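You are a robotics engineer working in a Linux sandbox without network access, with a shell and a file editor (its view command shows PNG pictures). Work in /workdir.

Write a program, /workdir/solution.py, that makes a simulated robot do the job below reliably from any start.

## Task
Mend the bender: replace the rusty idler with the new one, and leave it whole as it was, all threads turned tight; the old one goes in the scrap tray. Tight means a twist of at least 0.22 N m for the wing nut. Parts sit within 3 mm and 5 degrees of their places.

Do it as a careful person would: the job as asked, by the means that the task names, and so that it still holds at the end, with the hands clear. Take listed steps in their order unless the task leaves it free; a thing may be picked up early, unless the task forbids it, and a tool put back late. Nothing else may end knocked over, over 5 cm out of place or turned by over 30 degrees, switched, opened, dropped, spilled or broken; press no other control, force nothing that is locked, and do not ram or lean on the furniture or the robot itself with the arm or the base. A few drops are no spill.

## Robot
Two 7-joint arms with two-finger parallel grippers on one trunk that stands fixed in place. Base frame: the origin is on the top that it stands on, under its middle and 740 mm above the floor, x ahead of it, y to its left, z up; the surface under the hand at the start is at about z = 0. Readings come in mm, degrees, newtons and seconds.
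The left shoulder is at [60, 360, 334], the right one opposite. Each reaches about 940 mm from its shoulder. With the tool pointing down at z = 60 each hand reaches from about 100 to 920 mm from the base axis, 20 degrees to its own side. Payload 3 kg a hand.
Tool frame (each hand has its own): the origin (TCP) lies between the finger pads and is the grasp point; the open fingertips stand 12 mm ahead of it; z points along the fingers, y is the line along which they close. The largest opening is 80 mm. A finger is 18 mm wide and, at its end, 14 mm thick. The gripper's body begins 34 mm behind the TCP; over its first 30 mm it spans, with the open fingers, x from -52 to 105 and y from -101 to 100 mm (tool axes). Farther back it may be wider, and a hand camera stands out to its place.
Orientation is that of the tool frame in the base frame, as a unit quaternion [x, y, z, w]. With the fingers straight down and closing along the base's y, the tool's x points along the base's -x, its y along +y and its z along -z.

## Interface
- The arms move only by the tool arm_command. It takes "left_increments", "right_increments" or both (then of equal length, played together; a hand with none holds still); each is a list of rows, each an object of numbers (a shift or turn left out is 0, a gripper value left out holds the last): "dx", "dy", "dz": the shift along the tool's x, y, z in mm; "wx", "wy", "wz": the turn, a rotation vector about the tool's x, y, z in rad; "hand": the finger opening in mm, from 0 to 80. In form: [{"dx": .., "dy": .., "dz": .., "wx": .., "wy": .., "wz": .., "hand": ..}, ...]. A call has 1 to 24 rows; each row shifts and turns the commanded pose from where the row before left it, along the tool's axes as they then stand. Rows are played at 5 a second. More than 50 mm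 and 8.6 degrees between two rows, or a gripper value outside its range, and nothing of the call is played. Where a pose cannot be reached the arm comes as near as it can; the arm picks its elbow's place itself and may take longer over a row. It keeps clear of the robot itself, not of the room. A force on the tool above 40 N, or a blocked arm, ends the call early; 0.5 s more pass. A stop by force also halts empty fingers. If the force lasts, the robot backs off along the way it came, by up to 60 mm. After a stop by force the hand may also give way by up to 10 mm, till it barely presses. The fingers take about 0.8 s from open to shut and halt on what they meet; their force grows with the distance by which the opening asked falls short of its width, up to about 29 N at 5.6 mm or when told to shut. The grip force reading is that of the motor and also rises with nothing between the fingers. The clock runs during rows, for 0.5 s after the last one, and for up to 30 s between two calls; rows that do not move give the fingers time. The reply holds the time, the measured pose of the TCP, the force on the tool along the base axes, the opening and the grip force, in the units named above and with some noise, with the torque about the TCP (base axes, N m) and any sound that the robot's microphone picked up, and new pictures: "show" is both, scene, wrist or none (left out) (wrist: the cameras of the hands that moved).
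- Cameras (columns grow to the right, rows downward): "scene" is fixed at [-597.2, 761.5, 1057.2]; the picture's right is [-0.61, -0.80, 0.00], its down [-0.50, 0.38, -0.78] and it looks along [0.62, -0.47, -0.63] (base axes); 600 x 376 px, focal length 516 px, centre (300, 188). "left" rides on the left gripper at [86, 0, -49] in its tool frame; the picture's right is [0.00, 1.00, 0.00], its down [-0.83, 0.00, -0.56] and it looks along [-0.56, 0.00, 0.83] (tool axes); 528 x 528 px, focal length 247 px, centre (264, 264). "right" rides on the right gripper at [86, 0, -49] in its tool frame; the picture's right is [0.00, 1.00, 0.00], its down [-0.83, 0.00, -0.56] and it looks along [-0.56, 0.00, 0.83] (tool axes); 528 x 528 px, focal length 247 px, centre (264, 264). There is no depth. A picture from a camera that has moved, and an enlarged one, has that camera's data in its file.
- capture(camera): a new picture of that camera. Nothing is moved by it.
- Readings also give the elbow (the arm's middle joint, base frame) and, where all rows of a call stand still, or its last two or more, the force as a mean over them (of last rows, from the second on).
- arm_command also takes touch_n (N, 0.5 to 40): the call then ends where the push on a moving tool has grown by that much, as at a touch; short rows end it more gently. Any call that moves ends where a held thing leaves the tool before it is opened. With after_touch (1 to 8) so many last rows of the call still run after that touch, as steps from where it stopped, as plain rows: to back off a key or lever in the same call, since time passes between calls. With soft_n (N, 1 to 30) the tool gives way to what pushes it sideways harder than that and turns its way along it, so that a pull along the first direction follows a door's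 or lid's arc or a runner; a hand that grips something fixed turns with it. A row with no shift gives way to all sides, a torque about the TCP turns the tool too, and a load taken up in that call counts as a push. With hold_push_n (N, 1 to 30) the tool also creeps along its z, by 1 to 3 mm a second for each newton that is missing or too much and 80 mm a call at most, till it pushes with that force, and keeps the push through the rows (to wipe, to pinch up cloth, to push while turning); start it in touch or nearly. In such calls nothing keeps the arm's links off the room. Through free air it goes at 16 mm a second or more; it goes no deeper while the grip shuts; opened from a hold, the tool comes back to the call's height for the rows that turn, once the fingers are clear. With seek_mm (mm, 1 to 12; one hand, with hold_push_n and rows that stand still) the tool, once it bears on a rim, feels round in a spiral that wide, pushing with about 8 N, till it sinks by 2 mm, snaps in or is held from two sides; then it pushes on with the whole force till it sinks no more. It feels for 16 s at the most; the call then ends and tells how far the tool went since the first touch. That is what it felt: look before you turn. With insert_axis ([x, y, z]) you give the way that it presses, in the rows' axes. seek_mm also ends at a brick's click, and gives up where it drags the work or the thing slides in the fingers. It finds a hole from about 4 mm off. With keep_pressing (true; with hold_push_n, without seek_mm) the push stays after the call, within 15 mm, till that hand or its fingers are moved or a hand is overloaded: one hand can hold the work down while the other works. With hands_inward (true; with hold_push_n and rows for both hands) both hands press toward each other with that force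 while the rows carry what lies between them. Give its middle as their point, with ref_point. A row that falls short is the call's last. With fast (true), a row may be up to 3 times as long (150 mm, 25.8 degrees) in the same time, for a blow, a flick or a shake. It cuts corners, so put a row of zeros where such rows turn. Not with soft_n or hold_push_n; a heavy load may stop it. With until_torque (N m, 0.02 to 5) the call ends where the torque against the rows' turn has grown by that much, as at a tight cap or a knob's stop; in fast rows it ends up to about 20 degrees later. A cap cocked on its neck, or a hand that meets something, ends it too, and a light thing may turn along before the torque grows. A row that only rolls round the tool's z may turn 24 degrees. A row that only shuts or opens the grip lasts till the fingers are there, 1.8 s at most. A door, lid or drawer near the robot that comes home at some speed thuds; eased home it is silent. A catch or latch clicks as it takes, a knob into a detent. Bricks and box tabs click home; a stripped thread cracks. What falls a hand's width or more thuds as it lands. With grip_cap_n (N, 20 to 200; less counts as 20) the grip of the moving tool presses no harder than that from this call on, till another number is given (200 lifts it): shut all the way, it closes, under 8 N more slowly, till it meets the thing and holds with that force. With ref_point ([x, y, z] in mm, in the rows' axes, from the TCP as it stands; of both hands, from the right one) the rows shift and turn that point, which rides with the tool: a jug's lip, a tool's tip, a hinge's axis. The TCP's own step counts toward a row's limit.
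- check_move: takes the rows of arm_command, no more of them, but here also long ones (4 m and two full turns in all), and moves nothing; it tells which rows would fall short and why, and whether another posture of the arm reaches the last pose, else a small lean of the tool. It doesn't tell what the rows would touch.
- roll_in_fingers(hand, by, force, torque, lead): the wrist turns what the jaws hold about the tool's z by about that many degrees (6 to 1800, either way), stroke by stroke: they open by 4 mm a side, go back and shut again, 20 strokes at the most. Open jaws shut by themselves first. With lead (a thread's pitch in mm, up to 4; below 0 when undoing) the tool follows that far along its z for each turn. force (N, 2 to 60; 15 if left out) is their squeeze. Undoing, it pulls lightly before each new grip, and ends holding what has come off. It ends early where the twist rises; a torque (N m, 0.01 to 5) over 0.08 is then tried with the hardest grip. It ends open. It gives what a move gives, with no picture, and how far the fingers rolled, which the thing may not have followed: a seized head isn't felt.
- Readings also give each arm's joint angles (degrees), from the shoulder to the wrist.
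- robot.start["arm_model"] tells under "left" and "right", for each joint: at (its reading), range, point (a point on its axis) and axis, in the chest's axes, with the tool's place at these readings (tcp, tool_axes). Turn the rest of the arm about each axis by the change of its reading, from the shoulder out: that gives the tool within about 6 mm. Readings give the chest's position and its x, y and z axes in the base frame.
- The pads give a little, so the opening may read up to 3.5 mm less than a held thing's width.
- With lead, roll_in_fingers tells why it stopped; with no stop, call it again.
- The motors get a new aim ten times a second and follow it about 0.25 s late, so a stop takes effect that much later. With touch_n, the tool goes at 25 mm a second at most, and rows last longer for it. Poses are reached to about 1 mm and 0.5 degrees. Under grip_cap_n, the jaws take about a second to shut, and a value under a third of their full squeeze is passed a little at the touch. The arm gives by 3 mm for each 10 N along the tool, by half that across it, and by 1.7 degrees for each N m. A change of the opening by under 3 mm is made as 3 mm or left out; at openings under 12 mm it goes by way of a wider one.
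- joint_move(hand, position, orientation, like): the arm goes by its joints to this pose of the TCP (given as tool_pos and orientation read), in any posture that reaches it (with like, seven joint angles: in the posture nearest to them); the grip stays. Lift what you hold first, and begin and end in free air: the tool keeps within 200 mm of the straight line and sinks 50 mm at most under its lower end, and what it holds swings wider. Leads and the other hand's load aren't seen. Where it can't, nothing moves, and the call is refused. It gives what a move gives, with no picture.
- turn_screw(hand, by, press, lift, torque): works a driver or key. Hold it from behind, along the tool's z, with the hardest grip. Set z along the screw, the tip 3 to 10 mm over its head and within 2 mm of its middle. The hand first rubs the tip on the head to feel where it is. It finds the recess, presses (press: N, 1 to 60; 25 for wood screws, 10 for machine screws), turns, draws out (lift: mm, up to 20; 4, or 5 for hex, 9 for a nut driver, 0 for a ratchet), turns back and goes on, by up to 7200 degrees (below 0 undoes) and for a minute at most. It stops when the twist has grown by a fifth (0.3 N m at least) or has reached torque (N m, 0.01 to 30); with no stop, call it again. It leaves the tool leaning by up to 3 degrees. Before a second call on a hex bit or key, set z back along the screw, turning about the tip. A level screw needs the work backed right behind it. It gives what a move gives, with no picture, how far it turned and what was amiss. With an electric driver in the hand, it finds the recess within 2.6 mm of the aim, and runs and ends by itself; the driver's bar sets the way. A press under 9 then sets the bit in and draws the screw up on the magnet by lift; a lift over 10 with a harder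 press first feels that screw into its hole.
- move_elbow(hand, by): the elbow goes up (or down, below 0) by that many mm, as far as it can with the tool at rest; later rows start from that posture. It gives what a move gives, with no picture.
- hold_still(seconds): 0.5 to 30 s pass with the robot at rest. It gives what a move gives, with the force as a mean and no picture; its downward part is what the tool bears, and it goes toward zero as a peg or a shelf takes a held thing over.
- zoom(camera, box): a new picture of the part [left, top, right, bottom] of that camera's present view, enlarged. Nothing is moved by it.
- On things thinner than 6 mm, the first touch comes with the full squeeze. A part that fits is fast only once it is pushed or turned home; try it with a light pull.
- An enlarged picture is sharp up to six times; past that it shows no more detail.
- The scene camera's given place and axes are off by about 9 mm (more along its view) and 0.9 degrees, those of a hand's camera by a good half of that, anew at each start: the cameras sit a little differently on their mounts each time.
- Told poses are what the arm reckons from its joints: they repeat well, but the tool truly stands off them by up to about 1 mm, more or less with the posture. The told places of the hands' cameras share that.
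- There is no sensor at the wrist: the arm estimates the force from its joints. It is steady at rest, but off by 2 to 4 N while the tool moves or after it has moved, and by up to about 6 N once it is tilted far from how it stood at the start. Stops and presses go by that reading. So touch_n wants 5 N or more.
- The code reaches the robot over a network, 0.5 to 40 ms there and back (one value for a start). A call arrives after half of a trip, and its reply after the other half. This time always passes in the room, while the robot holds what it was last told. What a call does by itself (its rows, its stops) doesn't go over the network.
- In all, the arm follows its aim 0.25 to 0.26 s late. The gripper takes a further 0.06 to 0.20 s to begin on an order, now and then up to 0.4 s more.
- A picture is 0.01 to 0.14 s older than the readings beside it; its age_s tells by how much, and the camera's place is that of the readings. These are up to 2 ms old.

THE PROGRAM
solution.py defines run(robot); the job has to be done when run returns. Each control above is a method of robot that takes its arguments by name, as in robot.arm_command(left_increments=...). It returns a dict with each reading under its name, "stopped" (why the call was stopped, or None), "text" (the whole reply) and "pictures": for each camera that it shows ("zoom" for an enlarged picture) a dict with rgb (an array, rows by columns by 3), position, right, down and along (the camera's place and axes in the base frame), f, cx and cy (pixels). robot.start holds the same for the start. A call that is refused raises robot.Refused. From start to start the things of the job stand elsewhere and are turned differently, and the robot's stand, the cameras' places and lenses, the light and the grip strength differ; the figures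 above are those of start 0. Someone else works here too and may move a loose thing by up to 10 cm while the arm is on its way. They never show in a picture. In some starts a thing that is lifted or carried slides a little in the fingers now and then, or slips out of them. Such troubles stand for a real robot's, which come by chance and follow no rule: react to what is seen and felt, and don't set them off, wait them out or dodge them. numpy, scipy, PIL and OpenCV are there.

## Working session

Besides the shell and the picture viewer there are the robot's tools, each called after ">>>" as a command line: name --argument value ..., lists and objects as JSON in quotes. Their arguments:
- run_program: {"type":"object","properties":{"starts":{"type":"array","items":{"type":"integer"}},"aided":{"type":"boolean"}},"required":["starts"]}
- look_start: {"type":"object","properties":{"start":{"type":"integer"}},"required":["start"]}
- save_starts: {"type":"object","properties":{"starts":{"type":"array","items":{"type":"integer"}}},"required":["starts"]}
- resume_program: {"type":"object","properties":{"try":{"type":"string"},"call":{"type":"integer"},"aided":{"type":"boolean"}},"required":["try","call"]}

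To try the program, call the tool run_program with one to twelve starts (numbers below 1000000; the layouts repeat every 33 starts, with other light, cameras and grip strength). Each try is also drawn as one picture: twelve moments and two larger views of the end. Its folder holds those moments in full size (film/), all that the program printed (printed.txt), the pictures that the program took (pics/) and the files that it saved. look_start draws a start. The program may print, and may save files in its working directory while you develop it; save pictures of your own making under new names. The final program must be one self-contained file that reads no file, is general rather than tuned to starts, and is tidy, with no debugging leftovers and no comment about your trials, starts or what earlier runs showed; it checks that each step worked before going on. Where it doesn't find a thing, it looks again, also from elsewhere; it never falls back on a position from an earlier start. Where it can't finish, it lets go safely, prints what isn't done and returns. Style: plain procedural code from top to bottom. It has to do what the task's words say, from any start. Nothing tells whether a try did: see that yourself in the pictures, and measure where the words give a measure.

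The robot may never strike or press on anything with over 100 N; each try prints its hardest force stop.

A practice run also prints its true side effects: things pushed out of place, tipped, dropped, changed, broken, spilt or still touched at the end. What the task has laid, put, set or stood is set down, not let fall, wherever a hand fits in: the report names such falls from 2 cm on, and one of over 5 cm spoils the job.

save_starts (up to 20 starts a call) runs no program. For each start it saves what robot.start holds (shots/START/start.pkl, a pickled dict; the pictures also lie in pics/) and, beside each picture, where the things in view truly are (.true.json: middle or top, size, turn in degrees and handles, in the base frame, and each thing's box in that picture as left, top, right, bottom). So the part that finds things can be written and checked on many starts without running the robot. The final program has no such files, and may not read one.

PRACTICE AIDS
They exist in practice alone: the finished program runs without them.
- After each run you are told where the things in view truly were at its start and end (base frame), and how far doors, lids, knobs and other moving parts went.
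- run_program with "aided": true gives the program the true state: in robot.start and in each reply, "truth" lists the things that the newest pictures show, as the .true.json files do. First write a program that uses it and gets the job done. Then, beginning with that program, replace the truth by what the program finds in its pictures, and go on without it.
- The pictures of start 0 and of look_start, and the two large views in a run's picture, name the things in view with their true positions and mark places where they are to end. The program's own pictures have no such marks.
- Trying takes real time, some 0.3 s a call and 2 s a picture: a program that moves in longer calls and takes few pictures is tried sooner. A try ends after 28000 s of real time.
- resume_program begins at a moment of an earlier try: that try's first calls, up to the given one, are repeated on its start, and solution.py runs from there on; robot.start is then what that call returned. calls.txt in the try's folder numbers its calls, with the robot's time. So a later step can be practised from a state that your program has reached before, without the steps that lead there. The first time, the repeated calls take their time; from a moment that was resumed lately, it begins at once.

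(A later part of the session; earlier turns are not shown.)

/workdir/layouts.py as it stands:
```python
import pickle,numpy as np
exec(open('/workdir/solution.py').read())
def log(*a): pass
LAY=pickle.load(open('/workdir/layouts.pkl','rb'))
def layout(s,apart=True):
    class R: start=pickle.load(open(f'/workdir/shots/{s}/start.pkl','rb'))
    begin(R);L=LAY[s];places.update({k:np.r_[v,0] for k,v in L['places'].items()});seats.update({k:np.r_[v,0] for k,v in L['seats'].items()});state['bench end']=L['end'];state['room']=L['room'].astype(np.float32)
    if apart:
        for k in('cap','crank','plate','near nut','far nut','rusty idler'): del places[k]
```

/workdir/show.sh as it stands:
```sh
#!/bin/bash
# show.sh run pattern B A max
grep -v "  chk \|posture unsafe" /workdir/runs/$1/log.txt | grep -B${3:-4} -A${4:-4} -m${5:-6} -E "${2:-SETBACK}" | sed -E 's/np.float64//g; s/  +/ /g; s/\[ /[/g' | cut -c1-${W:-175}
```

>>> run_program --starts '[243,246,247,232,233,236,237,209,226,213,210,202]' --aided true

```text
start 243: the program ran to its end; ended at 6515 s after 6421 calls; force stops 0; side effects: none; picture: runs/049_start243/film.png
truly, at the start (base frame, mm): idler middle [106.0, 192.0, 31.0], turned -90.0 degrees; idler middle [29.0, 167.0, 15.0], turned 19.0 degrees; top plate middle [122.0, 150.0, 57.0], turned -90.0 degrees; crank middle [175.0, 150.0, 100.0], turned 0.0 degrees; wing nut middle [120.0, 242.0, 65.0], turned -90.0 degrees; wing nut middle [120.0, 58.0, 65.0], turned -90.0 degrees; shaft cap middle [137.0, 150.0, 102.0], turned -90.0 degrees; rusty idler middle [106.0, 108.0, 31.0], turned -90.0 degrees; scrap tray top [160.0, -170.0, 4.0], turned -90.0 degrees; rolled hoop middle [460.0, -310.0, 10.0], turned -90.0 degrees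; rolled hoop middle [440.0, -150.0, 10.0], turned -90.0 degrees; leaflet middle [332.0, 469.0, 133.0], turned -109.0 degrees; scrap tray middle [160.0, -170.0, 15.0], turned -90.0 degrees
truly, at the end (base frame, mm): idler middle [106.0, 192.0, 31.0], turned -89.0 degrees; drive roller middle [136.0, 150.0, 59.0], turned -90.0 degrees; top plate middle [270.0, 45.0, 10.0], turned -90.0 degrees; crank middle [390.0, -45.0, 30.0], turned 46.0 degrees; wing nut middle [180.0, -15.0, 12.0], turned 101.0 degrees; wing nut middle [330.0, -150.0, 12.0], turned 97.0 degrees; shaft cap middle [361.0, 89.0, 10.0], turned -115.0 degrees; rusty idler middle [176.0, -149.0, 19.0], turned -165.0 degrees; scrap tray top [160.0, -170.0, 4.0], turned -90.0 degrees; leaflet middle [332.0, 469.0, 133.0], turned -109.0 degrees
the near nut slipped out of the fingers
the far nut slipped out of the fingers
the far nut slipped out of the fingers
the plate slipped out of the fingers
the plate slipped out of the fingers
the new idler slipped out of the fingers
the new idler is not to be seen
the new idler is not to be seen
the new idler is not to be seen
the new idler is not to be seen
the new idler is not to be seen
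the new idler is not to be seen
the new idler is not to be seen
the new idler is not to be seen
the new idler is not to be seen
Not done: fit the new idler

start 246: the program ran to its end; ended at 2523 s after 1784 calls; force stops 1, the hardest at 40 N; side effects: none; picture: runs/049_start246/film.png
truly, at the start (base frame, mm): idler middle [106.0, 192.0, 31.0], turned -90.0 degrees; idler middle [166.0, 401.0, 15.0], turned -87.0 degrees; top plate middle [122.0, 150.0, 57.0], turned -90.0 degrees; crank middle [175.0, 150.0, 100.0], turned 0.0 degrees; wing nut middle [120.0, 242.0, 65.0], turned -90.0 degrees; wing nut middle [120.0, 58.0, 65.0], turned -90.0 degrees; shaft cap middle [137.0, 150.0, 102.0], turned -90.0 degrees; rusty idler middle [106.0, 108.0, 31.0], turned -90.0 degrees; leaflet middle [408.0, 394.0, 133.0], turned -81.0 degrees; rolled hoop middle [460.0, -310.0, 10.0], turned -90.0 degrees; rolled hoop middle [440.0, -150.0, 10.0], turned -90.0 degrees; scrap tray middle [160.0, -170.0, 15.0], turned -90.0 degrees
truly, at the end (base frame, mm): idler middle [106.0, 192.0, 31.0], turned -90.0 degrees; idler middle [106.0, 109.0, 31.0], turned 132.0 degrees; drive roller middle [136.0, 150.0, 59.0], turned -90.0 degrees; top plate middle [121.0, 150.0, 57.0], turned -90.0 degrees; crank middle [175.0, 150.0, 101.0], turned 0.0 degrees; wing nut middle [120.0, 242.0, 65.0], turned 119.0 degrees; wing nut middle [120.0, 58.0, 65.0], turned -111.0 degrees; shaft cap middle [137.0, 150.0, 102.0], turned -98.0 degrees; rusty idler middle [177.0, -148.0, 19.0], turned 116.0 degrees; scrap tray top [160.0, -170.0, 4.0], turned -90.0 degrees; leaflet middle [408.0, 394.0, 133.0], turned -81.0 degrees
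the cap slipped out of the fingers
the crank slipped out of the fingers
the rusty idler slipped out of the fingers
the new idler is not where it was
the new idler slipped out of the fingers
the fingers met something on the way down
the plate slipped out of the fingers
the plate slipped out of the fingers
the far nut slipped out of the fingers
the near nut slipped out of the fingers
all done

start 247: the program ran to its end; ended at 5795 s after 5010 calls; force stops 0; side effects: none; picture: runs/049_start247/film.png
truly, at the start (base frame, mm): idler middle [106.0, 192.0, 31.0], turned -90.0 degrees; top plate middle [122.0, 150.0, 57.0], turned -90.0 degrees; crank middle [175.0, 150.0, 100.0], turned 0.0 degrees; wing nut middle [120.0, 242.0, 65.0], turned -90.0 degrees; wing nut middle [120.0, 58.0, 65.0], turned -90.0 degrees; shaft cap middle [137.0, 150.0, 102.0], turned -90.0 degrees; rusty idler middle [106.0, 108.0, 31.0], turned -90.0 degrees; scrap tray top [160.0, -170.0, 4.0], turned -90.0 degrees; leaflet middle [385.0, 409.0, 133.0], turned -85.0 degrees; rolled hoop middle [460.0, -310.0, 10.0], turned -90.0 degrees; rolled hoop middle [440.0, -150.0, 10.0], turned -90.0 degrees; scrap tray middle [160.0, -170.0, 15.0], turned -90.0 degrees
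truly, at the end (base frame, mm): idler middle [106.0, 192.0, 31.0], turned -90.0 degrees; idler middle [105.0, 511.0, 15.0], turned -58.0 degrees; drive roller middle [136.0, 150.0, 59.0], turned -90.0 degrees; top plate middle [122.0, 150.0, 57.0], turned -90.0 degrees; crank middle [402.0, 74.0, 30.0], turned -1.0 degrees; wing nut middle [120.0, 242.0, 65.0], turned -90.0 degrees; wing nut middle [93.0, -72.0, 8.0], turned 159.0 degrees; shaft cap middle [361.0, -74.0, 10.0], turned -128.0 degrees; rusty idler middle [106.0, 108.0, 31.0], turned -90.0 degrees; scrap tray top [160.0, -170.0, 4.0], turned -90.0 degrees; leaflet middle [385.0, 409.0, 133.0], turned -85.0 degrees
the new idler is not to be seen
the new idler is not to be seen
the new idler is not to be seen
the new idler is not to be seen
the crank slipped out of the fingers
no grip reaches the crank
the fingers did not close on the crank
the fingers did not close on the crank
the fingers did not close on the crank
the fingers did not close on the crank
the fingers did not close on the crank
the fingers did not close on the crank
the near nut slipped out of the fingers
no grip reaches the near nut
no grip reaches the near nut
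the near nut is not to be seen
no grip reaches the near nut
no grip reaches the near nut
the near nut is not to be seen
no grip reaches the near nut
no grip reaches the near nut
the near nut is not to be seen
Not done: undo the near wing nut

start 232: the program ran to its end; ended at 2301 s after 1664 calls; force stops 0; side effects: none; picture: runs/049_start232/film.png
truly, at the start (base frame, mm): idler middle [106.0, 192.0, 31.0], turned -90.0 degrees; top plate middle [122.0, 150.0, 57.0], turned -90.0 degrees; crank middle [175.0, 150.0, 100.0], turned 0.0 degrees; wing nut middle [120.0, 58.0, 65.0], turned -90.0 degrees; shaft cap middle [137.0, 150.0, 102.0], turned -90.0 degrees; rusty idler middle [106.0, 108.0, 31.0], turned -90.0 degrees; scrap tray top [160.0, -170.0, 4.0], turned -90.0 degrees; rolled hoop middle [460.0, -310.0, 10.0], turned -90.0 degrees; rolled hoop middle [440.0, -150.0, 10.0], turned -90.0 degrees; leaflet middle [441.0, 410.0, 133.0], turned -87.0 degrees; scrap tray middle [160.0, -170.0, 15.0], turned -90.0 degrees
truly, at the end (base frame, mm): idler middle [106.0, 192.0, 31.0], turned -90.0 degrees; idler middle [106.0, 108.0, 31.0], turned -118.0 degrees; drive roller middle [136.0, 150.0, 59.0], turned -90.0 degrees; top plate middle [122.0, 151.0, 57.0], turned -90.0 degrees; crank middle [176.0, 150.0, 100.0], turned 0.0 degrees; wing nut middle [120.0, 242.0, 65.0], turned -32.0 degrees; wing nut middle [120.0, 58.0, 65.0], turned 69.0 degrees; shaft cap middle [137.0, 150.0, 102.0], turned -83.0 degrees; rusty idler middle [172.0, -151.0, 19.0], turned -155.0 degrees; scrap tray top [160.0, -170.0, 4.0], turned -90.0 degrees; leaflet middle [441.0, 410.0, 133.0], turned -87.0 degrees
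the crank slipped out of the fingers
the near nut slipped out of the fingers
the new idler slipped out of the fingers
the plate slipped out of the fingers
the far nut slipped out of the fingers
the near nut slipped out of the fingers
the crank slipped out of the fingers
the cap slipped out of the fingers
all done

start 233: the program ran to its end; ended at 1814 s after 1150 calls; force stops 0; side effects: none; picture: runs/049_start233/film.png
truly, at the start (base frame, mm): idler middle [156.0, 142.0, 31.0], turned -90.0 degrees; idler middle [218.0, 300.0, 15.0], turned -11.0 degrees; top plate middle [172.0, 100.0, 57.0], turned -90.0 degrees; crank middle [225.0, 100.0, 100.0], turned 0.0 degrees; wing nut middle [170.0, 192.0, 65.0], turned -90.0 degrees; wing nut middle [170.0, 8.0, 65.0], turned -90.0 degrees; shaft cap middle [187.0, 100.0, 102.0], turned -90.0 degrees; rusty idler middle [156.0, 58.0, 31.0], turned -90.0 degrees; leaflet middle [389.0, 169.0, 133.0], turned -90.0 degrees; rolled hoop middle [490.0, -200.0, 10.0], turned -90.0 degrees
truly, at the end (base frame, mm): idler middle [156.0, 142.0, 31.0], turned -90.0 degrees; idler middle [156.0, 58.0, 31.0], turned -49.0 degrees; drive roller middle [187.0, 100.0, 59.0], turned -91.0 degrees; top plate middle [172.0, 99.0, 57.0], turned -90.0 degrees; crank middle [226.0, 99.0, 100.0], turned -1.0 degrees; wing nut middle [170.0, 192.0, 65.0], turned -23.0 degrees; wing nut middle [170.0, 8.0, 65.0], turned 5.0 degrees; shaft cap middle [188.0, 100.0, 102.0], turned -88.0 degrees; rusty idler middle [225.0, -200.0, 19.0], turned 48.0 degrees; scrap tray top [210.0, -220.0, 4.0], turned -90.0 degrees; leaflet middle [404.0, 176.0, 133.0], turned -85.0 degrees
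the near nut slipped out of the fingers
the plate slipped out of the fingers
the far nut is not where it was
the far nut slipped out of the fingers
the cap is not where it was
the cap slipped out of the fingers
all done

start 236: the program ran to its end; ended at 1140 s after 1276 calls; force stops 0; side effects: none; picture: runs/049_start236/film.png
truly, at the start (base frame, mm): crank middle [175.0, 150.0, 100.0], turned 0.0 degrees; leaflet middle [409.0, 412.0, 133.0], turned -93.0 degrees; rolled hoop middle [460.0, -310.0, 10.0], turned -90.0 degrees; rolled hoop middle [440.0, -150.0, 10.0], turned -90.0 degrees
truly, at the end (base frame, mm): idler middle [235.0, 164.0, 15.0], turned -132.0 degrees; drive roller middle [136.0, 150.0, 59.0], turned -90.0 degrees; top plate middle [122.0, 150.0, 57.0], turned -90.0 degrees; crank middle [176.0, 150.0, 100.0], turned 0.0 degrees; wing nut middle [120.0, 242.0, 65.0], turned -90.0 degrees; wing nut middle [120.0, 58.0, 65.0], turned -90.0 degrees; shaft cap middle [200.0, 106.0, 10.0], turned -42.0 degrees; scrap tray top [160.0, -170.0, 4.0], turned -90.0 degrees; leaflet middle [409.0, 412.0, 133.0], turned -93.0 degrees
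the cap slipped out of the fingers
no grip reaches the cap
no grip reaches the cap
the cap is not to be seen
no grip reaches the cap
no grip reaches the cap
the cap is not to be seen
no grip reaches the cap
no grip reaches the cap
the cap is not to be seen
Not done: take off the cap

start 237: the program ran to its end; ended at 1669 s after 998 calls; force stops 0; side effects: none; picture: runs/049_start237/film.png
truly, at the start (base frame, mm): idler middle [156.0, 142.0, 31.0], turned -90.0 degrees; idler middle [283.0, 94.0, 15.0], turned 53.0 degrees; top plate middle [172.0, 100.0, 57.0], turned -90.0 degrees; crank middle [225.0, 100.0, 100.0], turned 0.0 degrees; wing nut middle [170.0, 192.0, 65.0], turned -90.0 degrees; wing nut middle [170.0, 8.0, 65.0], turned -90.0 degrees; shaft cap middle [187.0, 100.0, 102.0], turned -90.0 degrees; rusty idler middle [156.0, 58.0, 31.0], turned -90.0 degrees; leaflet middle [473.0, 189.0, 133.0], turned -95.0 degrees; rolled hoop middle [490.0, -200.0, 10.0], turned -90.0 degrees; rolled hoop middle [510.0, -360.0, 10.0], turned -90.0 degrees
truly, at the end (base frame, mm): idler middle [156.0, 142.0, 31.0], turned -90.0 degrees; idler middle [156.0, 58.0, 31.0], turned 16.0 degrees; drive roller middle [186.0, 100.0, 59.0], turned -90.0 degrees; top plate middle [171.0, 101.0, 57.0], turned -90.0 degrees; crank middle [225.0, 100.0, 101.0], turned 0.0 degrees; wing nut middle [170.0, 192.0, 65.0], turned 179.0 degrees; wing nut middle [170.0, 8.0, 65.0], turned -169.0 degrees; shaft cap middle [186.0, 100.0, 102.0], turned -90.0 degrees; rusty idler middle [226.0, -199.0, 19.0], turned 48.0 degrees; scrap tray top [210.0, -220.0, 4.0], turned -90.0 degrees; leaflet middle [473.0, 189.0, 133.0], turned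 -95.0 degrees
the crank slipped out of the fingers
the near nut slipped out of the fingers
the far nut slipped out of the fingers
the fingers did not close on the far nut
the far nut slipped out of the fingers
the near nut slipped out of the fingers
all done

start 209: the program ran to its end; ended at 1884 s after 1177 calls; force stops 0; side effects: none; picture: runs/049_start209/film.png
truly, at the start (base frame, mm): idler middle [156.0, 142.0, 31.0], turned -90.0 degrees; idler middle [181.0, 350.0, 15.0], turned -37.0 degrees; top plate middle [172.0, 100.0, 57.0], turned -90.0 degrees; crank middle [225.0, 100.0, 100.0], turned 0.0 degrees; wing nut middle [170.0, 192.0, 65.0], turned -90.0 degrees; wing nut middle [170.0, 8.0, 65.0], turned -90.0 degrees; shaft cap middle [187.0, 100.0, 102.0], turned -90.0 degrees; rusty idler middle [156.0, 58.0, 31.0], turned -90.0 degrees; scrap tray top [210.0, -220.0, 4.0], turned -90.0 degrees; leaflet middle [445.0, 361.0, 133.0], turned -88.0 degrees; rolled hoop middle [510.0, -360.0, 10.0], turned -90.0 degrees; rolled hoop middle [490.0, -200.0, 10.0], turned -90.0 degrees
truly, at the end (base frame, mm): idler middle [156.0, 142.0, 31.0], turned -90.0 degrees; idler middle [156.0, 58.0, 31.0], turned -105.0 degrees; drive roller middle [187.0, 100.0, 59.0], turned -89.0 degrees; top plate middle [172.0, 100.0, 57.0], turned -90.0 degrees; crank middle [226.0, 100.0, 100.0], turned 1.0 degrees; wing nut middle [170.0, 192.0, 65.0], turned -3.0 degrees; wing nut middle [170.0, 8.0, 65.0], turned -179.0 degrees; shaft cap middle [188.0, 100.0, 102.0], turned 2.0 degrees; rusty idler middle [224.0, -201.0, 19.0], turned 48.0 degrees; scrap tray top [210.0, -220.0, 4.0], turned -90.0 degrees; leaflet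 middle [445.0, 361.0, 133.0], turned -88.0 degrees
the far nut slipped out of the fingers
the far nut slipped out of the fingers
the near nut slipped out of the fingers
the cap slipped out of the fingers
solution.py:987: RuntimeWarning: invalid value encountered in arccos
  log('   close', len(close), aim, spot, '%.2f' % score, 'slope %.0f' % np.degrees(np.arccos(frame_of(name, place)[1][2, 2] - 1e-9)))
all done

start 226: the program ran to its end; ended at 3219 s after 2914 calls; force stops 1, the hardest at 40 N; side effects: none; picture: runs/049_start226/film.png
truly, at the start (base frame, mm): idler middle [106.0, 192.0, 31.0], turned -90.0 degrees; idler middle [10.0, 149.0, 15.0], turned -163.0 degrees; top plate middle [122.0, 150.0, 57.0], turned -90.0 degrees; crank middle [175.0, 150.0, 100.0], turned 0.0 degrees; wing nut middle [120.0, 242.0, 65.0], turned -90.0 degrees; wing nut middle [120.0, 58.0, 65.0], turned -90.0 degrees; shaft cap middle [137.0, 150.0, 102.0], turned -90.0 degrees; rusty idler middle [106.0, 108.0, 31.0], turned -90.0 degrees; scrap tray top [160.0, -170.0, 4.0], turned -90.0 degrees; rolled hoop middle [460.0, -310.0, 10.0], turned -90.0 degrees; leaflet middle [429.0, 397.0, 133.0], turned -86.0 degrees; rolled hoop middle [440.0, -150.0, 10.0], turned -90.0 degrees; scrap tray middle [160.0, -170.0, 15.0], turned -90.0 degrees
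truly, at the end (base frame, mm): idler middle [106.0, 192.0, 31.0], turned -90.0 degrees; idler middle [106.0, 108.0, 31.0], turned -33.0 degrees; drive roller middle [136.0, 150.0, 59.0], turned -91.0 degrees; top plate middle [121.0, 150.0, 57.0], turned -90.0 degrees; crank middle [175.0, 149.0, 101.0], turned -1.0 degrees; wing nut middle [120.0, 242.0, 65.0], turned -35.0 degrees; wing nut middle [120.0, 58.0, 65.0], turned -106.0 degrees; shaft cap middle [136.0, 150.0, 101.0], turned -57.0 degrees; rusty idler middle [176.0, -149.0, 19.0], turned -179.0 degrees; scrap tray top [160.0, -170.0, 4.0], turned -90.0 degrees; leaflet middle [429.0, 397.0, 133.0], turned -86.0 degrees
the cap slipped out of the fingers
the near nut slipped out of the fingers
the far nut slipped out of the fingers
the far nut slipped out of the fingers
the right hand did not get through: dropped for practice
the right hand did not get through: out of reach
the plate slipped out of the fingers
the far nut does not come tight
the crank slipped out of the fingers
the crank slipped out of the fingers
all done

start 213: the program ran to its end; ended at 2894 s after 2574 calls; force stops 0; side effects: none; picture: runs/049_start213/film.png
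truly, at the start (base frame, mm): idler middle [106.0, 192.0, 31.0], turned -90.0 degrees; idler middle [166.0, 401.0, 15.0], turned -87.0 degrees; top plate middle [122.0, 150.0, 57.0], turned -90.0 degrees; crank middle [175.0, 150.0, 100.0], turned 0.0 degrees; wing nut middle [120.0, 242.0, 65.0], turned -90.0 degrees; wing nut middle [120.0, 58.0, 65.0], turned -90.0 degrees; shaft cap middle [137.0, 150.0, 102.0], turned -90.0 degrees; rusty idler middle [106.0, 108.0, 31.0], turned -90.0 degrees; scrap tray top [160.0, -170.0, 4.0], turned -90.0 degrees; rolled hoop middle [460.0, -310.0, 10.0], turned -90.0 degrees; leaflet middle [408.0, 394.0, 133.0], turned -81.0 degrees; rolled hoop middle [440.0, -150.0, 10.0], turned -90.0 degrees; scrap tray middle [160.0, -170.0, 15.0], turned -90.0 degrees
truly, at the end (base frame, mm): idler middle [106.0, 192.0, 31.0], turned -90.0 degrees; idler middle [298.0, -118.0, 20.0], turned 155.0 degrees; drive roller middle [136.0, 150.0, 59.0], turned -89.0 degrees; top plate middle [271.0, 46.0, 10.0], turned -90.0 degrees; crank middle [449.0, 61.0, 30.0], turned 2.0 degrees; wing nut middle [180.0, -14.0, 12.0], turned 117.0 degrees; wing nut middle [320.0, -188.0, 12.0], turned 18.0 degrees; shaft cap middle [361.0, -74.0, 10.0], turned -128.0 degrees; rusty idler middle [177.0, -148.0, 19.0], turned -57.0 degrees; scrap tray top [160.0, -170.0, 4.0], turned -90.0 degrees; leaflet middle [408.0, 394.0, 133.0], turned -81.0 degrees
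the near nut slipped out of the fingers
the far nut slipped out of the fingers
the plate slipped out of the fingers
the rusty idler slipped out of the fingers
the right hand did not get through: out of reach
no grip reaches the new idler
no grip reaches the new idler
the new idler is not to be seen
no grip reaches the new idler
no grip reaches the new idler
the new idler is not to be seen
no grip reaches the new idler
the new idler is not where it was
the new idler slipped out of the fingers
Not done: fit the new idler

start 210: the program ran to its end; ended at 2534 s after 2120 calls; force stops 0; side effects: none; picture: runs/049_start210/film.png
truly, at the start (base frame, mm): idler middle [106.0, 192.0, 31.0], turned -90.0 degrees; idler middle [29.0, 167.0, 15.0], turned 19.0 degrees; top plate middle [122.0, 150.0, 57.0], turned -90.0 degrees; crank middle [175.0, 150.0, 100.0], turned 0.0 degrees; wing nut middle [120.0, 242.0, 65.0], turned -90.0 degrees; wing nut middle [120.0, 58.0, 65.0], turned -90.0 degrees; shaft cap middle [137.0, 150.0, 102.0], turned -90.0 degrees; rusty idler middle [106.0, 108.0, 31.0], turned -90.0 degrees; scrap tray top [160.0, -170.0, 4.0], turned -90.0 degrees; rolled hoop middle [460.0, -310.0, 10.0], turned -90.0 degrees; rolled hoop middle [440.0, -150.0, 10.0], turned -90.0 degrees; leaflet middle [332.0, 469.0, 133.0], turned -109.0 degrees; scrap tray middle [160.0, -170.0, 15.0], turned -90.0 degrees
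truly, at the end (base frame, mm): idler middle [106.0, 192.0, 31.0], turned -90.0 degrees; idler middle [107.0, 108.0, 31.0], turned 47.0 degrees; drive roller middle [137.0, 150.0, 59.0], turned -91.0 degrees; top plate middle [122.0, 150.0, 57.0], turned -90.0 degrees; crank middle [176.0, 150.0, 100.0], turned -1.0 degrees; wing nut middle [120.0, 242.0, 65.0], turned -5.0 degrees; wing nut middle [120.0, 58.0, 65.0], turned 61.0 degrees; shaft cap middle [137.0, 150.0, 102.0], turned 150.0 degrees; rusty idler middle [174.0, -153.0, 19.0], turned -159.0 degrees; scrap tray top [160.0, -170.0, 4.0], turned -90.0 degrees; leaflet middle [332.0, 469.0, 133.0], turned -109.0 degrees
the near nut slipped out of the fingers
the far nut slipped out of the fingers
the plate slipped out of the fingers
the fingers did not close on the new idler
the new idler does not come free
the plate slipped out of the fingers
the far nut is not where it was
the far nut slipped out of the fingers
the cap slipped out of the fingers
all done

start 202: the program ran to its end; ended at 1737 s after 1065 calls; force stops 0; side effects: none; picture: runs/049_start202/film.png
truly, at the start (base frame, mm): idler middle [156.0, 142.0, 31.0], turned -90.0 degrees; idler middle [324.0, 62.0, 15.0], turned 89.0 degrees; top plate middle [171.0, 100.0, 57.0], turned -90.0 degrees; crank middle [225.0, 100.0, 100.0], turned 0.0 degrees; wing nut middle [170.0, 192.0, 65.0], turned -90.0 degrees; wing nut middle [170.0, 8.0, 65.0], turned -90.0 degrees; shaft cap middle [187.0, 100.0, 102.0], turned -90.0 degrees; rusty idler middle [156.0, 58.0, 31.0], turned -90.0 degrees; leaflet middle [462.0, 358.0, 133.0], turned -88.0 degrees; rolled hoop middle [490.0, -200.0, 10.0], turned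 -90.0 degrees; rolled hoop middle [510.0, -360.0, 10.0], turned -90.0 degrees
truly, at the end (base frame, mm): idler middle [156.0, 142.0, 31.0], turned -90.0 degrees; idler middle [156.0, 58.0, 31.0], turned 84.0 degrees; drive roller middle [187.0, 100.0, 59.0], turned -90.0 degrees; top plate middle [172.0, 100.0, 57.0], turned -90.0 degrees; crank middle [225.0, 100.0, 101.0], turned 0.0 degrees; wing nut middle [170.0, 192.0, 65.0], turned -4.0 degrees; wing nut middle [170.0, 8.0, 65.0], turned 7.0 degrees; shaft cap middle [187.0, 100.0, 102.0], turned -89.0 degrees; rusty idler middle [225.0, -200.0, 19.0], turned 51.0 degrees; scrap tray top [210.0, -220.0, 4.0], turned -90.0 degrees; leaflet middle [462.0, 358.0, 133.0], turned -88.0 degrees
the near nut slipped out of the fingers
the plate slipped out of the fingers
the right hand did not get through: stopped in row 6 (right hand): the arm was blocked (arm near the robot's body); the commanded pose is now the measured one
the plate slipped out of the fingers
the fingers did not close on the plate
the near nut slipped out of the fingers
all done
```

```bash
cd /workdir && cp -r src src_049 && ./show.sh 049_start213 "== done 5" 0 60 1 | cut -c1-170
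```

```text
== done 5 put the rusty idler in the scrap tray cpu 11.2 t 1257.6
 swing 1260 [186.9 -141.1 110.4 31.4 19.9] F 1.1 -2.0 0.2 Tz 0.13 w 60.0 [62, -13, -7, 170, 10, 42, 16] 
 swing 1261 [187.1 -141. 110.3 31.4 19.9] F 1.4 -1.5 0.5 Tz 0.16 w 60.0 [55, -13, 1, 170, 13, 42, 14] 
posture 1268 [394.3 733.8 409.4 43.9 0.1] F -0.5 -0.6 -0.7 Tz -0.07 w 80.0 [-20, -12, -26, 118, -6, 73, 0] 
grip right [173. 384.6 15. 181.1 -35. ] [78, 15, 7, 14]
look new idler [165.8 398.5 0. -139.1 0. 0. ] [-0.6 1.7 0. 0. 0. 0. ] 0.57
SETBACK the right hand did not get through: out of reach
 1292 [172.8 386.1 60.8 181. -34.8] F -0.4 -1.8 2.0 Tz 0.31 w 78.0 [55, 75, 39, 51, -5, 72, -107] 
posture 1302 [455.9 718. 355.7 51.4 -0.2] F -0.1 -1.3 -2.4 Tz -0.16 w 80.0 [61, 14, -107, 118, 14, 67, -2] 
 swing 1303 [209.9 386.5 143.3 181.1 -35.1] F -1.1 -2.7 0.5 Tz 0.06 w 71.9 [59, 68, 27, 45, 8, 82, -111] 
 swing 1304 [210.4 386.1 143.2 181. -35. ] F -0.8 -1.5 1.7 Tz 0.16 w 71.9 [64, 66, 15, 45, 20, 83, -114] 
 swing 1305 [209.9 386.8 143.5 181. -35.2] F 0.6 -2.3 1.2 Tz -0.03 w 71.9 [70, 66, -1, 43, 33, 86, -118] 
 swing 1316 [331.8 -119.1 400.9 0.2 24.8] F -1.3 -1.8 1.6 Tz 0.27 w 80.0 [53, -23, -17, 128, 9, 93, 38] 
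 swing 1317 [331.2 -119.7 401.1 0. 24.8] F -1.2 -1.3 1.5 Tz 0.13 w 80.0 [37, -22, -3, 128, 12, 94, 33] 
locate tray [161.4 -171. 0. -0.1 0. 0. ] 0.52
posture refused [35.9 27.5 43.6 84.5 -4.4 78. 70.8] it found no way there; nothing moved
posture refused [35.9 27.5 43.6 84.5 -4.4 78. 70.8] it found no way there; nothing moved
 on seat [105.9 106.5 16. -0. 0. 0. ] 0.03
 hint [165.7 398.2 15. ] 0.59
 swing 1351 [195.3 209.2 400.4 -8. 15. ] F 0.1 -1.1 0.8 Tz 0.24 w 80.0 [20, 9, 55, 101, 7, 76, 81] 
 swing 1352 [195.4 208.6 400. -8. 15. ] F -0.2 -2.1 1.6 Tz 0.17 w 80.0 [35, 7, 38, 101, 11, 76, 79] 
 swing 1353 [194.6 208.9 400.1 -8. 15. ] F -0.3 -2.2 0.7 Tz 0.12 w 80.0 [45, 6, 28, 101, 12, 76, 78] 
 swing 1354 [194.8 209. 400.1 -8. 15. ] F -0.2 -2.0 0.2 Tz 0.16 w 80.0 [54, 6, 18, 101, 13, 76, 77] 
 swing 1355 [194.9 208.9 400.1 -8. 15. ] F -0.4 -2.5 0.1 Tz 0.3 w 80.0 [63, 6, 9, 101, 14, 77, 77] 
 fit new idler up/free 0.99 sc 0.95
 close 2 [165.7 398.2 15. ] [165.7 397.9 15. ] 0.95 slope 0
search new idler [165.2 400.2 0. -139.1 0. 0. ] 2 [165.7 397.9 0. 136.9 0. 0. ] TRUE [([106, 192, 31], -90, 0), ([166, 401, 15], -87, 0)]
posture 1378 [393.4 734.8 409.2 44. 0.1] F 0.6 -1.0 -0.2 Tz -0.11 w 80.0 [-19, -12, -27, 118, -6, 73, 0] 
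SETBACK no grip reaches the new idler
 1400 [329.3 -400.1 329.4 -0.1 -0.1] F 0.0 0.1 0.4 Tz 0.25 w 80.0 [10, -56, -17, 162, -14, 73, 5] 
posture 1413 [455.6 717.8 355.2 51.4 0.1] F -0.7 -0.9 -1.5 Tz -0.15 w 80.0 [60, 14, -107, 118, 14, 67, -2] 
posture refused [37.8 26.3 40.6 84.9 -2.4 77.9 69.9] it found no way there; nothing moved
posture refused [37.8 26.3 40.6 84.9 -2.4 77.9 69.9] it found no way there; nothing moved
 on seat [105.9 106.5 16. -0. 0. 0. ] 0.03
 hint [165.7 397.9 15. ] 0.59
 swing 1451 [196.2 208.5 400.2 -8. 14.9] F -0.5 -0.5 0.7 Tz 0.29 w 80.0 [27, 8, 48, 101, 9, 76, 80] 
 swing 1452 [196. 208.7 399.9 -8. 14.9] F -0.6 -1.7 1.4 Tz 0.16 w 80.0 [41, 7, 33, 101, 12, 76, 78] 
 swing 1453 [196. 208.8 399.9 -8. 14.9] F -0.3 -1.3 1.3 Tz 0.29 w 80.0 [51, 6, 22, 101, 13, 77, 78] 
 swing 1454 [195.9 208.7 399.8 -8. 14.9] F 0.4 -1.2 0.9 Tz 0.23 w 80.0 [60, 6, 12, 101, 14, 77, 77] 
 swing 1455 [195.7 208.8 399.9 -8. 14.9] F 0.3 -0.9 0.6 Tz 0.28 w 80.0 [71, 6, 1, 100, 15, 77, 76] 
 fit new idler up/free 1.00 sc 0.94
 close 2 [165.7 397.9 15. ] [165.5 397.8 15. ] 0.94 slope 0
search new idler [165.7 397.9 0. 136.9 0. 0. ] 2 [165.5 397.8 0. 135.4 0. 0. ] TRUE [([106, 192, 31], -90, 0), ([166, 401, 15], -87, 0)]
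posture 1476 [393.7 734. 409.3 43.9 0.1] F 0.4 -0.4 -1.7 Tz -0.05 w 80.0 [-19, -12, -27, 118, -5, 73, 0] 
SETBACK no grip reaches the new idler
 1500 [330.1 -399. 329.7 -0. 0.1] F 0.2 -1.8 -0.4 Tz 0.6 w 80.0 [15, -57, -20, 161, -18, 74, 9] 
posture 1513 [455.7 717.7 355.8 51.3 -0.2] F -0.7 -0.1 -0.5 Tz -0.2 w 80.0 [61, 14, -107, 118, 14, 67, -2] 
 swing 1514 [330.1 -398.9 329.9 0. 0.2] F 0.9 -1.1 0.0 Tz 0.27 w 80.0 [2, -54, -9, 162, -8, 72, -1] 
 swing 1515 [330. -399.1 329.9 0. 0.1] F 0.9 -1.3 -1.1 Tz 0.4 w 80.0 [-8, -54, 0, 162, 0, 72, -8] 
 swing 1519 [330.3 -120.2 400.8 -0.1 25.1] F -1.2 -1.5 0.8 Tz 0.26 w 80.0 [22, -22, 10, 128, 16, 95, 29] 
 swing 1520 [330. -120.2 400.8 -0.2 25.1] F -0.4 -1.8 1.0 Tz 0.3 w 80.0 [31, -22, 2, 129, 14, 94, 31] 
posture refused [37.8 26.2 40.6 85.1 -2.4 77.9 69.6] it found no way there; nothing moved
posture refused [37.8 26.2 40.6 85.1 -2.4 77.9 69.6] it found no way there; nothing moved
 on seat [105.9 106.5 16. -0. 0. 0. ] 0.03
 hint [105.9 106.5 31. ] 0.03
 swing 1554 [60.9 111.4 194.6 -5.9 14.8] F -0.1 -1.5 1.0 Tz 0.28 w 80.0 [28, -2, 59, 141, 25, 42, 73] 
 swing 1564 [174.4 22.1 219.4 104.5 14.8] F 1.2 -1.8 0.1 Tz 0.37 w 80.0 [33, -13, 43, 144, 2, 58, -31] 
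 swing 1565 [174.6 22.3 219.1 104.5 14.8] F 1.1 -1.8 1.6 Tz 0.26 w 80.0 [47, -10, 29, 144, -2, 58, -28] 
 swing 1566 [174.6 22.4 219.4 104.5 14.8] F 1.0 -1.7 1.6 Tz 0.24 w 80.0 [60, -10, 16, 144, -5, 58, -26] 
 swing 1567 [174.6 22.3 219.4 104.5 14.8] F 1.0 -2.2 1.4 Tz 0.36 w 80.0 [70, -9, 6, 144, -7, 58, -24] 
 fit new idler up/free -4280.03 sc 0.08
```

```bash
cd /workdir && ./show.sh 049_start247 "== surveyed" 70 0 1 | grep -v "posture \|swing\|untwist" | cut -c1-150 | tail -45
```

```text
 fit new idler up/free 0.69 sc 0.27
 close 3 [571.7 -312.6 20.3] [597.8 -310.2 36.8] 0.27 slope 58
 fit new idler up/free 0.66 sc 0.10
 close 3 [597.8 -310.2 36.8] [603.8 -304. 82.2] 0.10 slope 55
 hint [571.4 -388.3 20.3] 0.15
 fit new idler up/free 0.71 sc 0.33
 close 3 [571.4 -388.3 20.3] [600.9 -387.7 23.9] 0.33 slope 70
 hint [571.3 -332.8 20.3] 0.15
 fit new idler up/free 0.71 sc 0.33
 close 3 [571.3 -332.8 20.3] [599.2 -330.7 32.1] 0.33 slope 69
 fit new idler up/free 0.66 sc 0.09
 close 3 [599.2 -330.7 32.1] [604.6 -322.8 83.2] 0.09 slope 56
search new idler (400, -400) 3 None TRUE [([106, 192, 31], -90, 0), ([105, 511, 15], -58, 0)]
 on seat None 0.00
 hint [-105.6 -21.5 20.3] 0.19
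search new idler (50, -150) 3 None TRUE [([106, 192, 31], -90, 0)]
SETBACK the new idler is not to be seen
 2545 [97.7 -135.4 289.3 197.6 14.8] F -2.3 1.8 0.1 Tz -0.06 w 79.9 [120, -76, -26, 174, -40, 85, -78] 
locate leaflet [386.8 409.6 0. 5.4 0. 0. ] 0.85
locate tray [162.8 -169.5 0. -0.1 0. 0. ] 0.54
locate bender [118.8 148.2 0. 0.3 0. 0. ] 0.42
fit [120.9 149.6 0. 0. 0. 0. ] [3. 2.7 5.2 0.3 -0.4 0.4] 0.25118597578502927 3
rust [1.1 0. ]
 on seat [106.9 107.6 16. 0. 0. 0. ] 0.01
 hint [105.7 507.8 15. ] 0.31
 hint [319.6 198.2 20.3] 0.25
 fit new idler up/free 0.49 sc 0.00
 close 3 [319.6 198.2 20.3] [337.9 209.4 23.4] 0.00 slope 74
 hint [60.6 262.6 20.3] 0.24
 fit new idler up/free 0.00 sc 0.00
 close 3 [60.6 262.6 20.3] [53.1 307. 57.2] 0.00 slope 10
 hint [21.1 -40. 20.3] 0.24
 fit new idler up/free -18.53 sc 0.00
 close 3 [21.1 -40. 20.3] [-17.2 -2.2 38.1] 0.00 slope 5
 hint [106.9 107.6 31. ] 0.01
 fit new idler up/free -29.22 sc 0.22
 close 3 [106.9 107.6 31. ] [61.1 178.4 34.9] 0.22 slope 24
 fit new idler up/free 0.00 sc 0.34
 close 3 [61.1 178.4 34.9] [78.8 109.7 21.6] 0.34 slope 83
 fit new idler up/free 0.03 sc 0.39
 close 3 [78.8 109.7 21.6] [66.5 187.3 30.5] 0.39 slope 80
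search new idler None 5 [81.2 185.8 8.3 147.6 -69.1 62.1] TRUE [([106, 192, 31], -90, 0)]
== surveyed 2753.8 {'leaflet': array([386.8, 409.6, 0. , 5.4, 0. , 0. ]), 'tray': array([162.8, -169.5, 0. , -0.1, 0. , 0. ]), 'crank': array([136.9, 
```

```bash
cd /workdir && ./show.sh 049_start246 "== done 5" 0 400 1 | grep -v "posture\|swing\|untwist\|  *fit \|locate" | sed -n '1,/== done 6/p' | cut -c1-150 | head -50; echo; grep -A14 -m1 "^grip right \[173" runs/049_start213/log.txt | cut -c1-200; python3 layouts.py 2>/dev/null | head -40
```

```text
== done 5 put the rusty idler in the scrap tray cpu 15.0 t 1022.0
grip left [173.7 408.8 20. 47.8 50. ] [50, 20, 11.5, 0]
look new idler [166. 400.2 0. -172.7 0. 0. ] [-2.4 4.3 0. 0. 0. 0. ] 0.83
took new idler 1067 [173.7 408.4 20.2 47.5 49.9] F 1.4 0.0 -0.6 Tz -0.18 w 38.6 [-15, 17, -15, 167, 22, 48, -7] 
 lifted 1069 [174.8 409.4 36. 47.4 49.5] F 6.1 3.6 -9.1 Tz -0.36 w 38.3 [-15, 13, -17, 168, 19, 50, -5] 
set new idler gap 15.9 1078 [242.3 244. 35.9 -75.1 50.2] F -2.2 -0.4 6.5 Tz 0.12 w 38.0 [29, 18, 16, 155, -31, 59, 0] 
grip right [239.4 255.1 15. 118.7 0. ] [60, 15, 0, 0]
look new idler [239.4 255.1 0. 0. 0. 0. ] [0.1 4.7 0. 0. 0. 0. ] 0.26
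SETBACK the new idler is not where it was
 1103 [237.8 254.4 109.1 118.7 -0. ] F 1.0 -0.9 -1.9 Tz 0.03 w 59.7 [45, 37, 31, 106, -26, 45, -29] 
 on seat None 0.00
 hint [242.5 256.8 20.3] 0.33
 close 3 [242.5 256.8 20.3] [238.8 257.7 20.3] 0.74 slope 89
search new idler [239.4 255.1 0. 0. 0. 0. ] 3 [236. 272.5 0. -79.5 -14.9 88.7] TRUE [([106, 192, 31], -90, 0), ([240, 258, 20], -166, 90)]
upend new idler [238.8 257.7 20.3 100.8 -30. ] end [55 45 35] opening 56
took new idler 1167 [238.7 257.1 19.7 100.7 -30. ] F 1.3 -1.1 -2.4 Tz 0.33 w 39.7 [50, 46, 29, 116, 44, -5, -80] 
 lifted 1170 [238.1 256.5 50. 100.7 -30. ] F 3.0 -2.2 -4.0 Tz 0.0 w 39.7 [51, 40, 27, 118, 45, -2, -77] 
set new idler gap -0.8 1184 [360.3 -254.9 16.5 -75.6 55.4] F 0.4 -2.9 0.8 Tz 0.35 w 39.7 [46, 37, -45, 149, 83, 81, 0] 
 on seat None 0.00
 hint [360. -255.1 15. ] 0.72
 close 3 [360. -255.1 15. ] [360. -255.1 15. ] 0.92 slope 0
search new idler [360.3 -254.9 0. 0. 0. 0. ] 3 [360. -255.1 0. 139.4 0. 0. ] TRUE [([106, 192, 31], -90, 0), ([240, 258, 20], -166, 90)]
grip right [360. -255.1 15. 64.3 0. ] [60, 15, 0, 0]
look new idler [360. -255.1 0. 139.4 0. 0. ] [-0.4 -0.8 0. 0. 0. 0. ] 0.74
took new idler 1239 [359.3 -255.8 14.9 64.4 -0. ] F 0.0 -2.6 -2.4 Tz 0.07 w 39.7 [18, 16, -2, 167, -10, -3, -38] 
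 lifted 1241 [358.7 -256.5 30.9 64.4 -0. ] F 2.9 -1.7 -7.0 Tz -0.11 w 39.7 [16, 11, 1, 168, -10, 1, -38] 
DROP new idler [292.3, -158.6, 56.5]
SETBACK the new idler slipped out of the fingers
 1245 [292.3 -158.6 49.5 72.8 -0. ] F 1.0 -2.3 -1.7 Tz 0.14 w 0.0 [30, 5, 7, 171, -11, 4, -24] 
 on seat [106.1 108.3 16. -0.1 0. 0. ] 0.01
 hint [312.7 -187.7 15. ] 0.65
 close 3 [312.7 -187.7 15. ] [313.7 -188.1 15. ] 0.91 slope 0
search new idler [292.3 -158.6 0. 139.4 0. 0. ] 3 [313.7 -188.1 0. 65.7 0. 0. ] TRUE [([106, 192, 31], -90, 0), ([240, 258, 20], -166, 90)]
grip right [313.7 -188.1 15. 79.1 0. ] [60, 15, 0, 0]
look new idler [313.7 -188.1 0. 65.7 0. 0. ] [0.8 -0.8 0. 0. 0. 0. ] 0.71
SETBACK the fingers met something on the way down
 1309 [314.3 -188.7 34.8 79.3 0.1] F 2.1 -0.7 -0.7 Tz -0.08 w 60.0 [29, 10, 1, 170, -11, 1, -37] STOP in row 2 (right hand): the force on the tool cha
 on seat [106.1 108.3 16. -0.1 0. 0. ] 0.01
 hint [259.7 -179.4 15. ] 0.80
 close 3 [259.7 -179.4 15. ] [259.2 -179.3 15. ] 0.92 slope 0
search new idler [314.5 -188.9 0. 65.7 0. 0. ] 3 [259.2 -179.3 0. 157.5 0. 0. ] TRUE [([106, 192, 31], -90, 0), ([259, -179, 15], 63, 180)]
grip right [259.2 -179.3 15. 15.2 10. ] [60, 15, 0, 0]
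look new idler [259.2 -179.3 0. 157.5 0. 0. ] [-1. -0.1 0. 0. 0. 0. ] 0.77
took new idler 1374 [257.9 -178.9 15. 14.9 9.7] F 0.9 -1.7 -2.7 Tz 0.17 w 40.0 [89, 16, -34, 165, 61, 18, -19] 
 lifted 1377 [258.4 -179. 30.7 14.9 9.7] F -0.2 -0.9 -4.9 Tz -0.09 w 40.0 [94, 11, -40, 168, 50, 18, -11] 
slide idler gap 0.0 1387 [106. 107.1 31. 84.1 9.8] F -0.2 -4.7 -0.2 Tz 0.19 w 40.0 [115, 28, -27, 134, 25, 33, -17] 
grip right [300.4 -0.2 17. 90. 0. ] [50, 17, 0, 0]
look plate [300.4 -0.2 0. 0. 0. 0. ] [0.7 -2.1 0. -0.4 0. 0. ] 0.78
took plate 1404 [300.2 0.3 17.1 90. -0.2] F 0.4 -2.8 -0.8 Tz 0.09 w 26.7 [67, 23, -7, 147, 16, 10, -46] 
 lifted 1406 [300.7 0.7 33.7 90. 0. ] F 2.0 -0.4 -8.5 Tz -0.17 w 26.7 [68, 20, -9, 148, 14, 14, -45] 

grip right [173.  384.6  15.  181.1 -35. ] [78, 15, 7, 14]
look new idler [ 165.8  398.5    0.  -139.1    0.     0. ] [-0.6  1.7  0.   0.   0.   0. ] 0.57
SETBACK the right hand did not get through: out of reach
 1292 [172.8 386.1  60.8 181.  -34.8] F -0.4 -1.8 2.0 Tz 0.31 w 78.0 [55, 75, 39, 51, -5, 72, -107]  
posture 1302 [455.9 718.  355.7  51.4  -0.2] F -0.1 -1.3 -2.4 Tz -0.16 w 80.0 [61, 14, -107, 118, 14, 67, -2]  
 swing 1303 [209.9 386.5 143.3 181.1 -35.1] F -1.1 -2.7 0.5 Tz 0.06 w 71.9 [59, 68, 27, 45, 8, 82, -111]  
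 swing 1304 [210.4 386.1 143.2 181.  -35. ] F -0.8 -1.5 1.7 Tz 0.16 w 71.9 [64, 66, 15, 45, 20, 83, -114]  
 swing 1305 [209.9 386.8 143.5 181.  -35.2] F 0.6 -2.3 1.2 Tz -0.03 w 71.9 [70, 66, -1, 43, 33, 86, -118]  
 swing 1316 [ 331.8 -119.1  400.9    0.2   24.8] F -1.3 -1.8 1.6 Tz 0.27 w 80.0 [53, -23, -17, 128, 9, 93, 38]  
 swing 1317 [ 331.2 -119.7  401.1    0.    24.8] F -1.2 -1.3 1.5 Tz 0.13 w 80.0 [37, -22, -3, 128, 12, 94, 33]  
locate tray [ 161.4 -171.     0.    -0.1    0.     0. ] 0.52
      chk [209.9 337.2 220.    7.1  15. ] row 9, 10 (row 9: the arm would meet the other arm; short by 8.0 mm and 0.0 degre
      chk [209.9 337.2 220.    7.1  15. ] row 4, 12 (row 4: the arm would meet the other arm; short by 18.0 mm and 6.0 degr
      chk [209.9 337.2 220.    7.1  15. ] row 16, 17 (row 16: the arm would meet the other arm; short by 28.0 mm and 2.0 de
      chk [209.9 337.2 220.    7.1  15. ] row 17, 18 (row 17: the arm would meet the other arm; short by 33.0 mm and 1.0 de
```

```bash
cd /workdir; cat st.py
```

```text
import pickle,numpy as np
exec(open('/workdir/solution.py').read())
def log(*a): pass
def load(run,i):
    d=pickle.load(open(f'/workdir/runs/{run}/state_{i:02d}.pkl','rb'))
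    class R: start=d['model']
    places.clear();seats.clear();state['clutter']=False;state.update(d['state']);places.update(d['places']);seats.update(d['seats']);state['robot']=R
def draw(spots=(),f='/tmp/m.png'):
    h=height_map(margin=0);im=np.dstack([np.where(h>0,90+np.clip(h,0,160),0)]*3).astype(np.uint8)
    im[(state['room']<1)&(h==0)]=(0,0,120)
    for s in spots: cv2.circle(im,tuple(((s[:2]-MAP_ORIGIN)/2).astype(int)[::-1].tolist()),2,(0,255,0),-1)
    cv2.imwrite(f,im[::-1,::-1])
```

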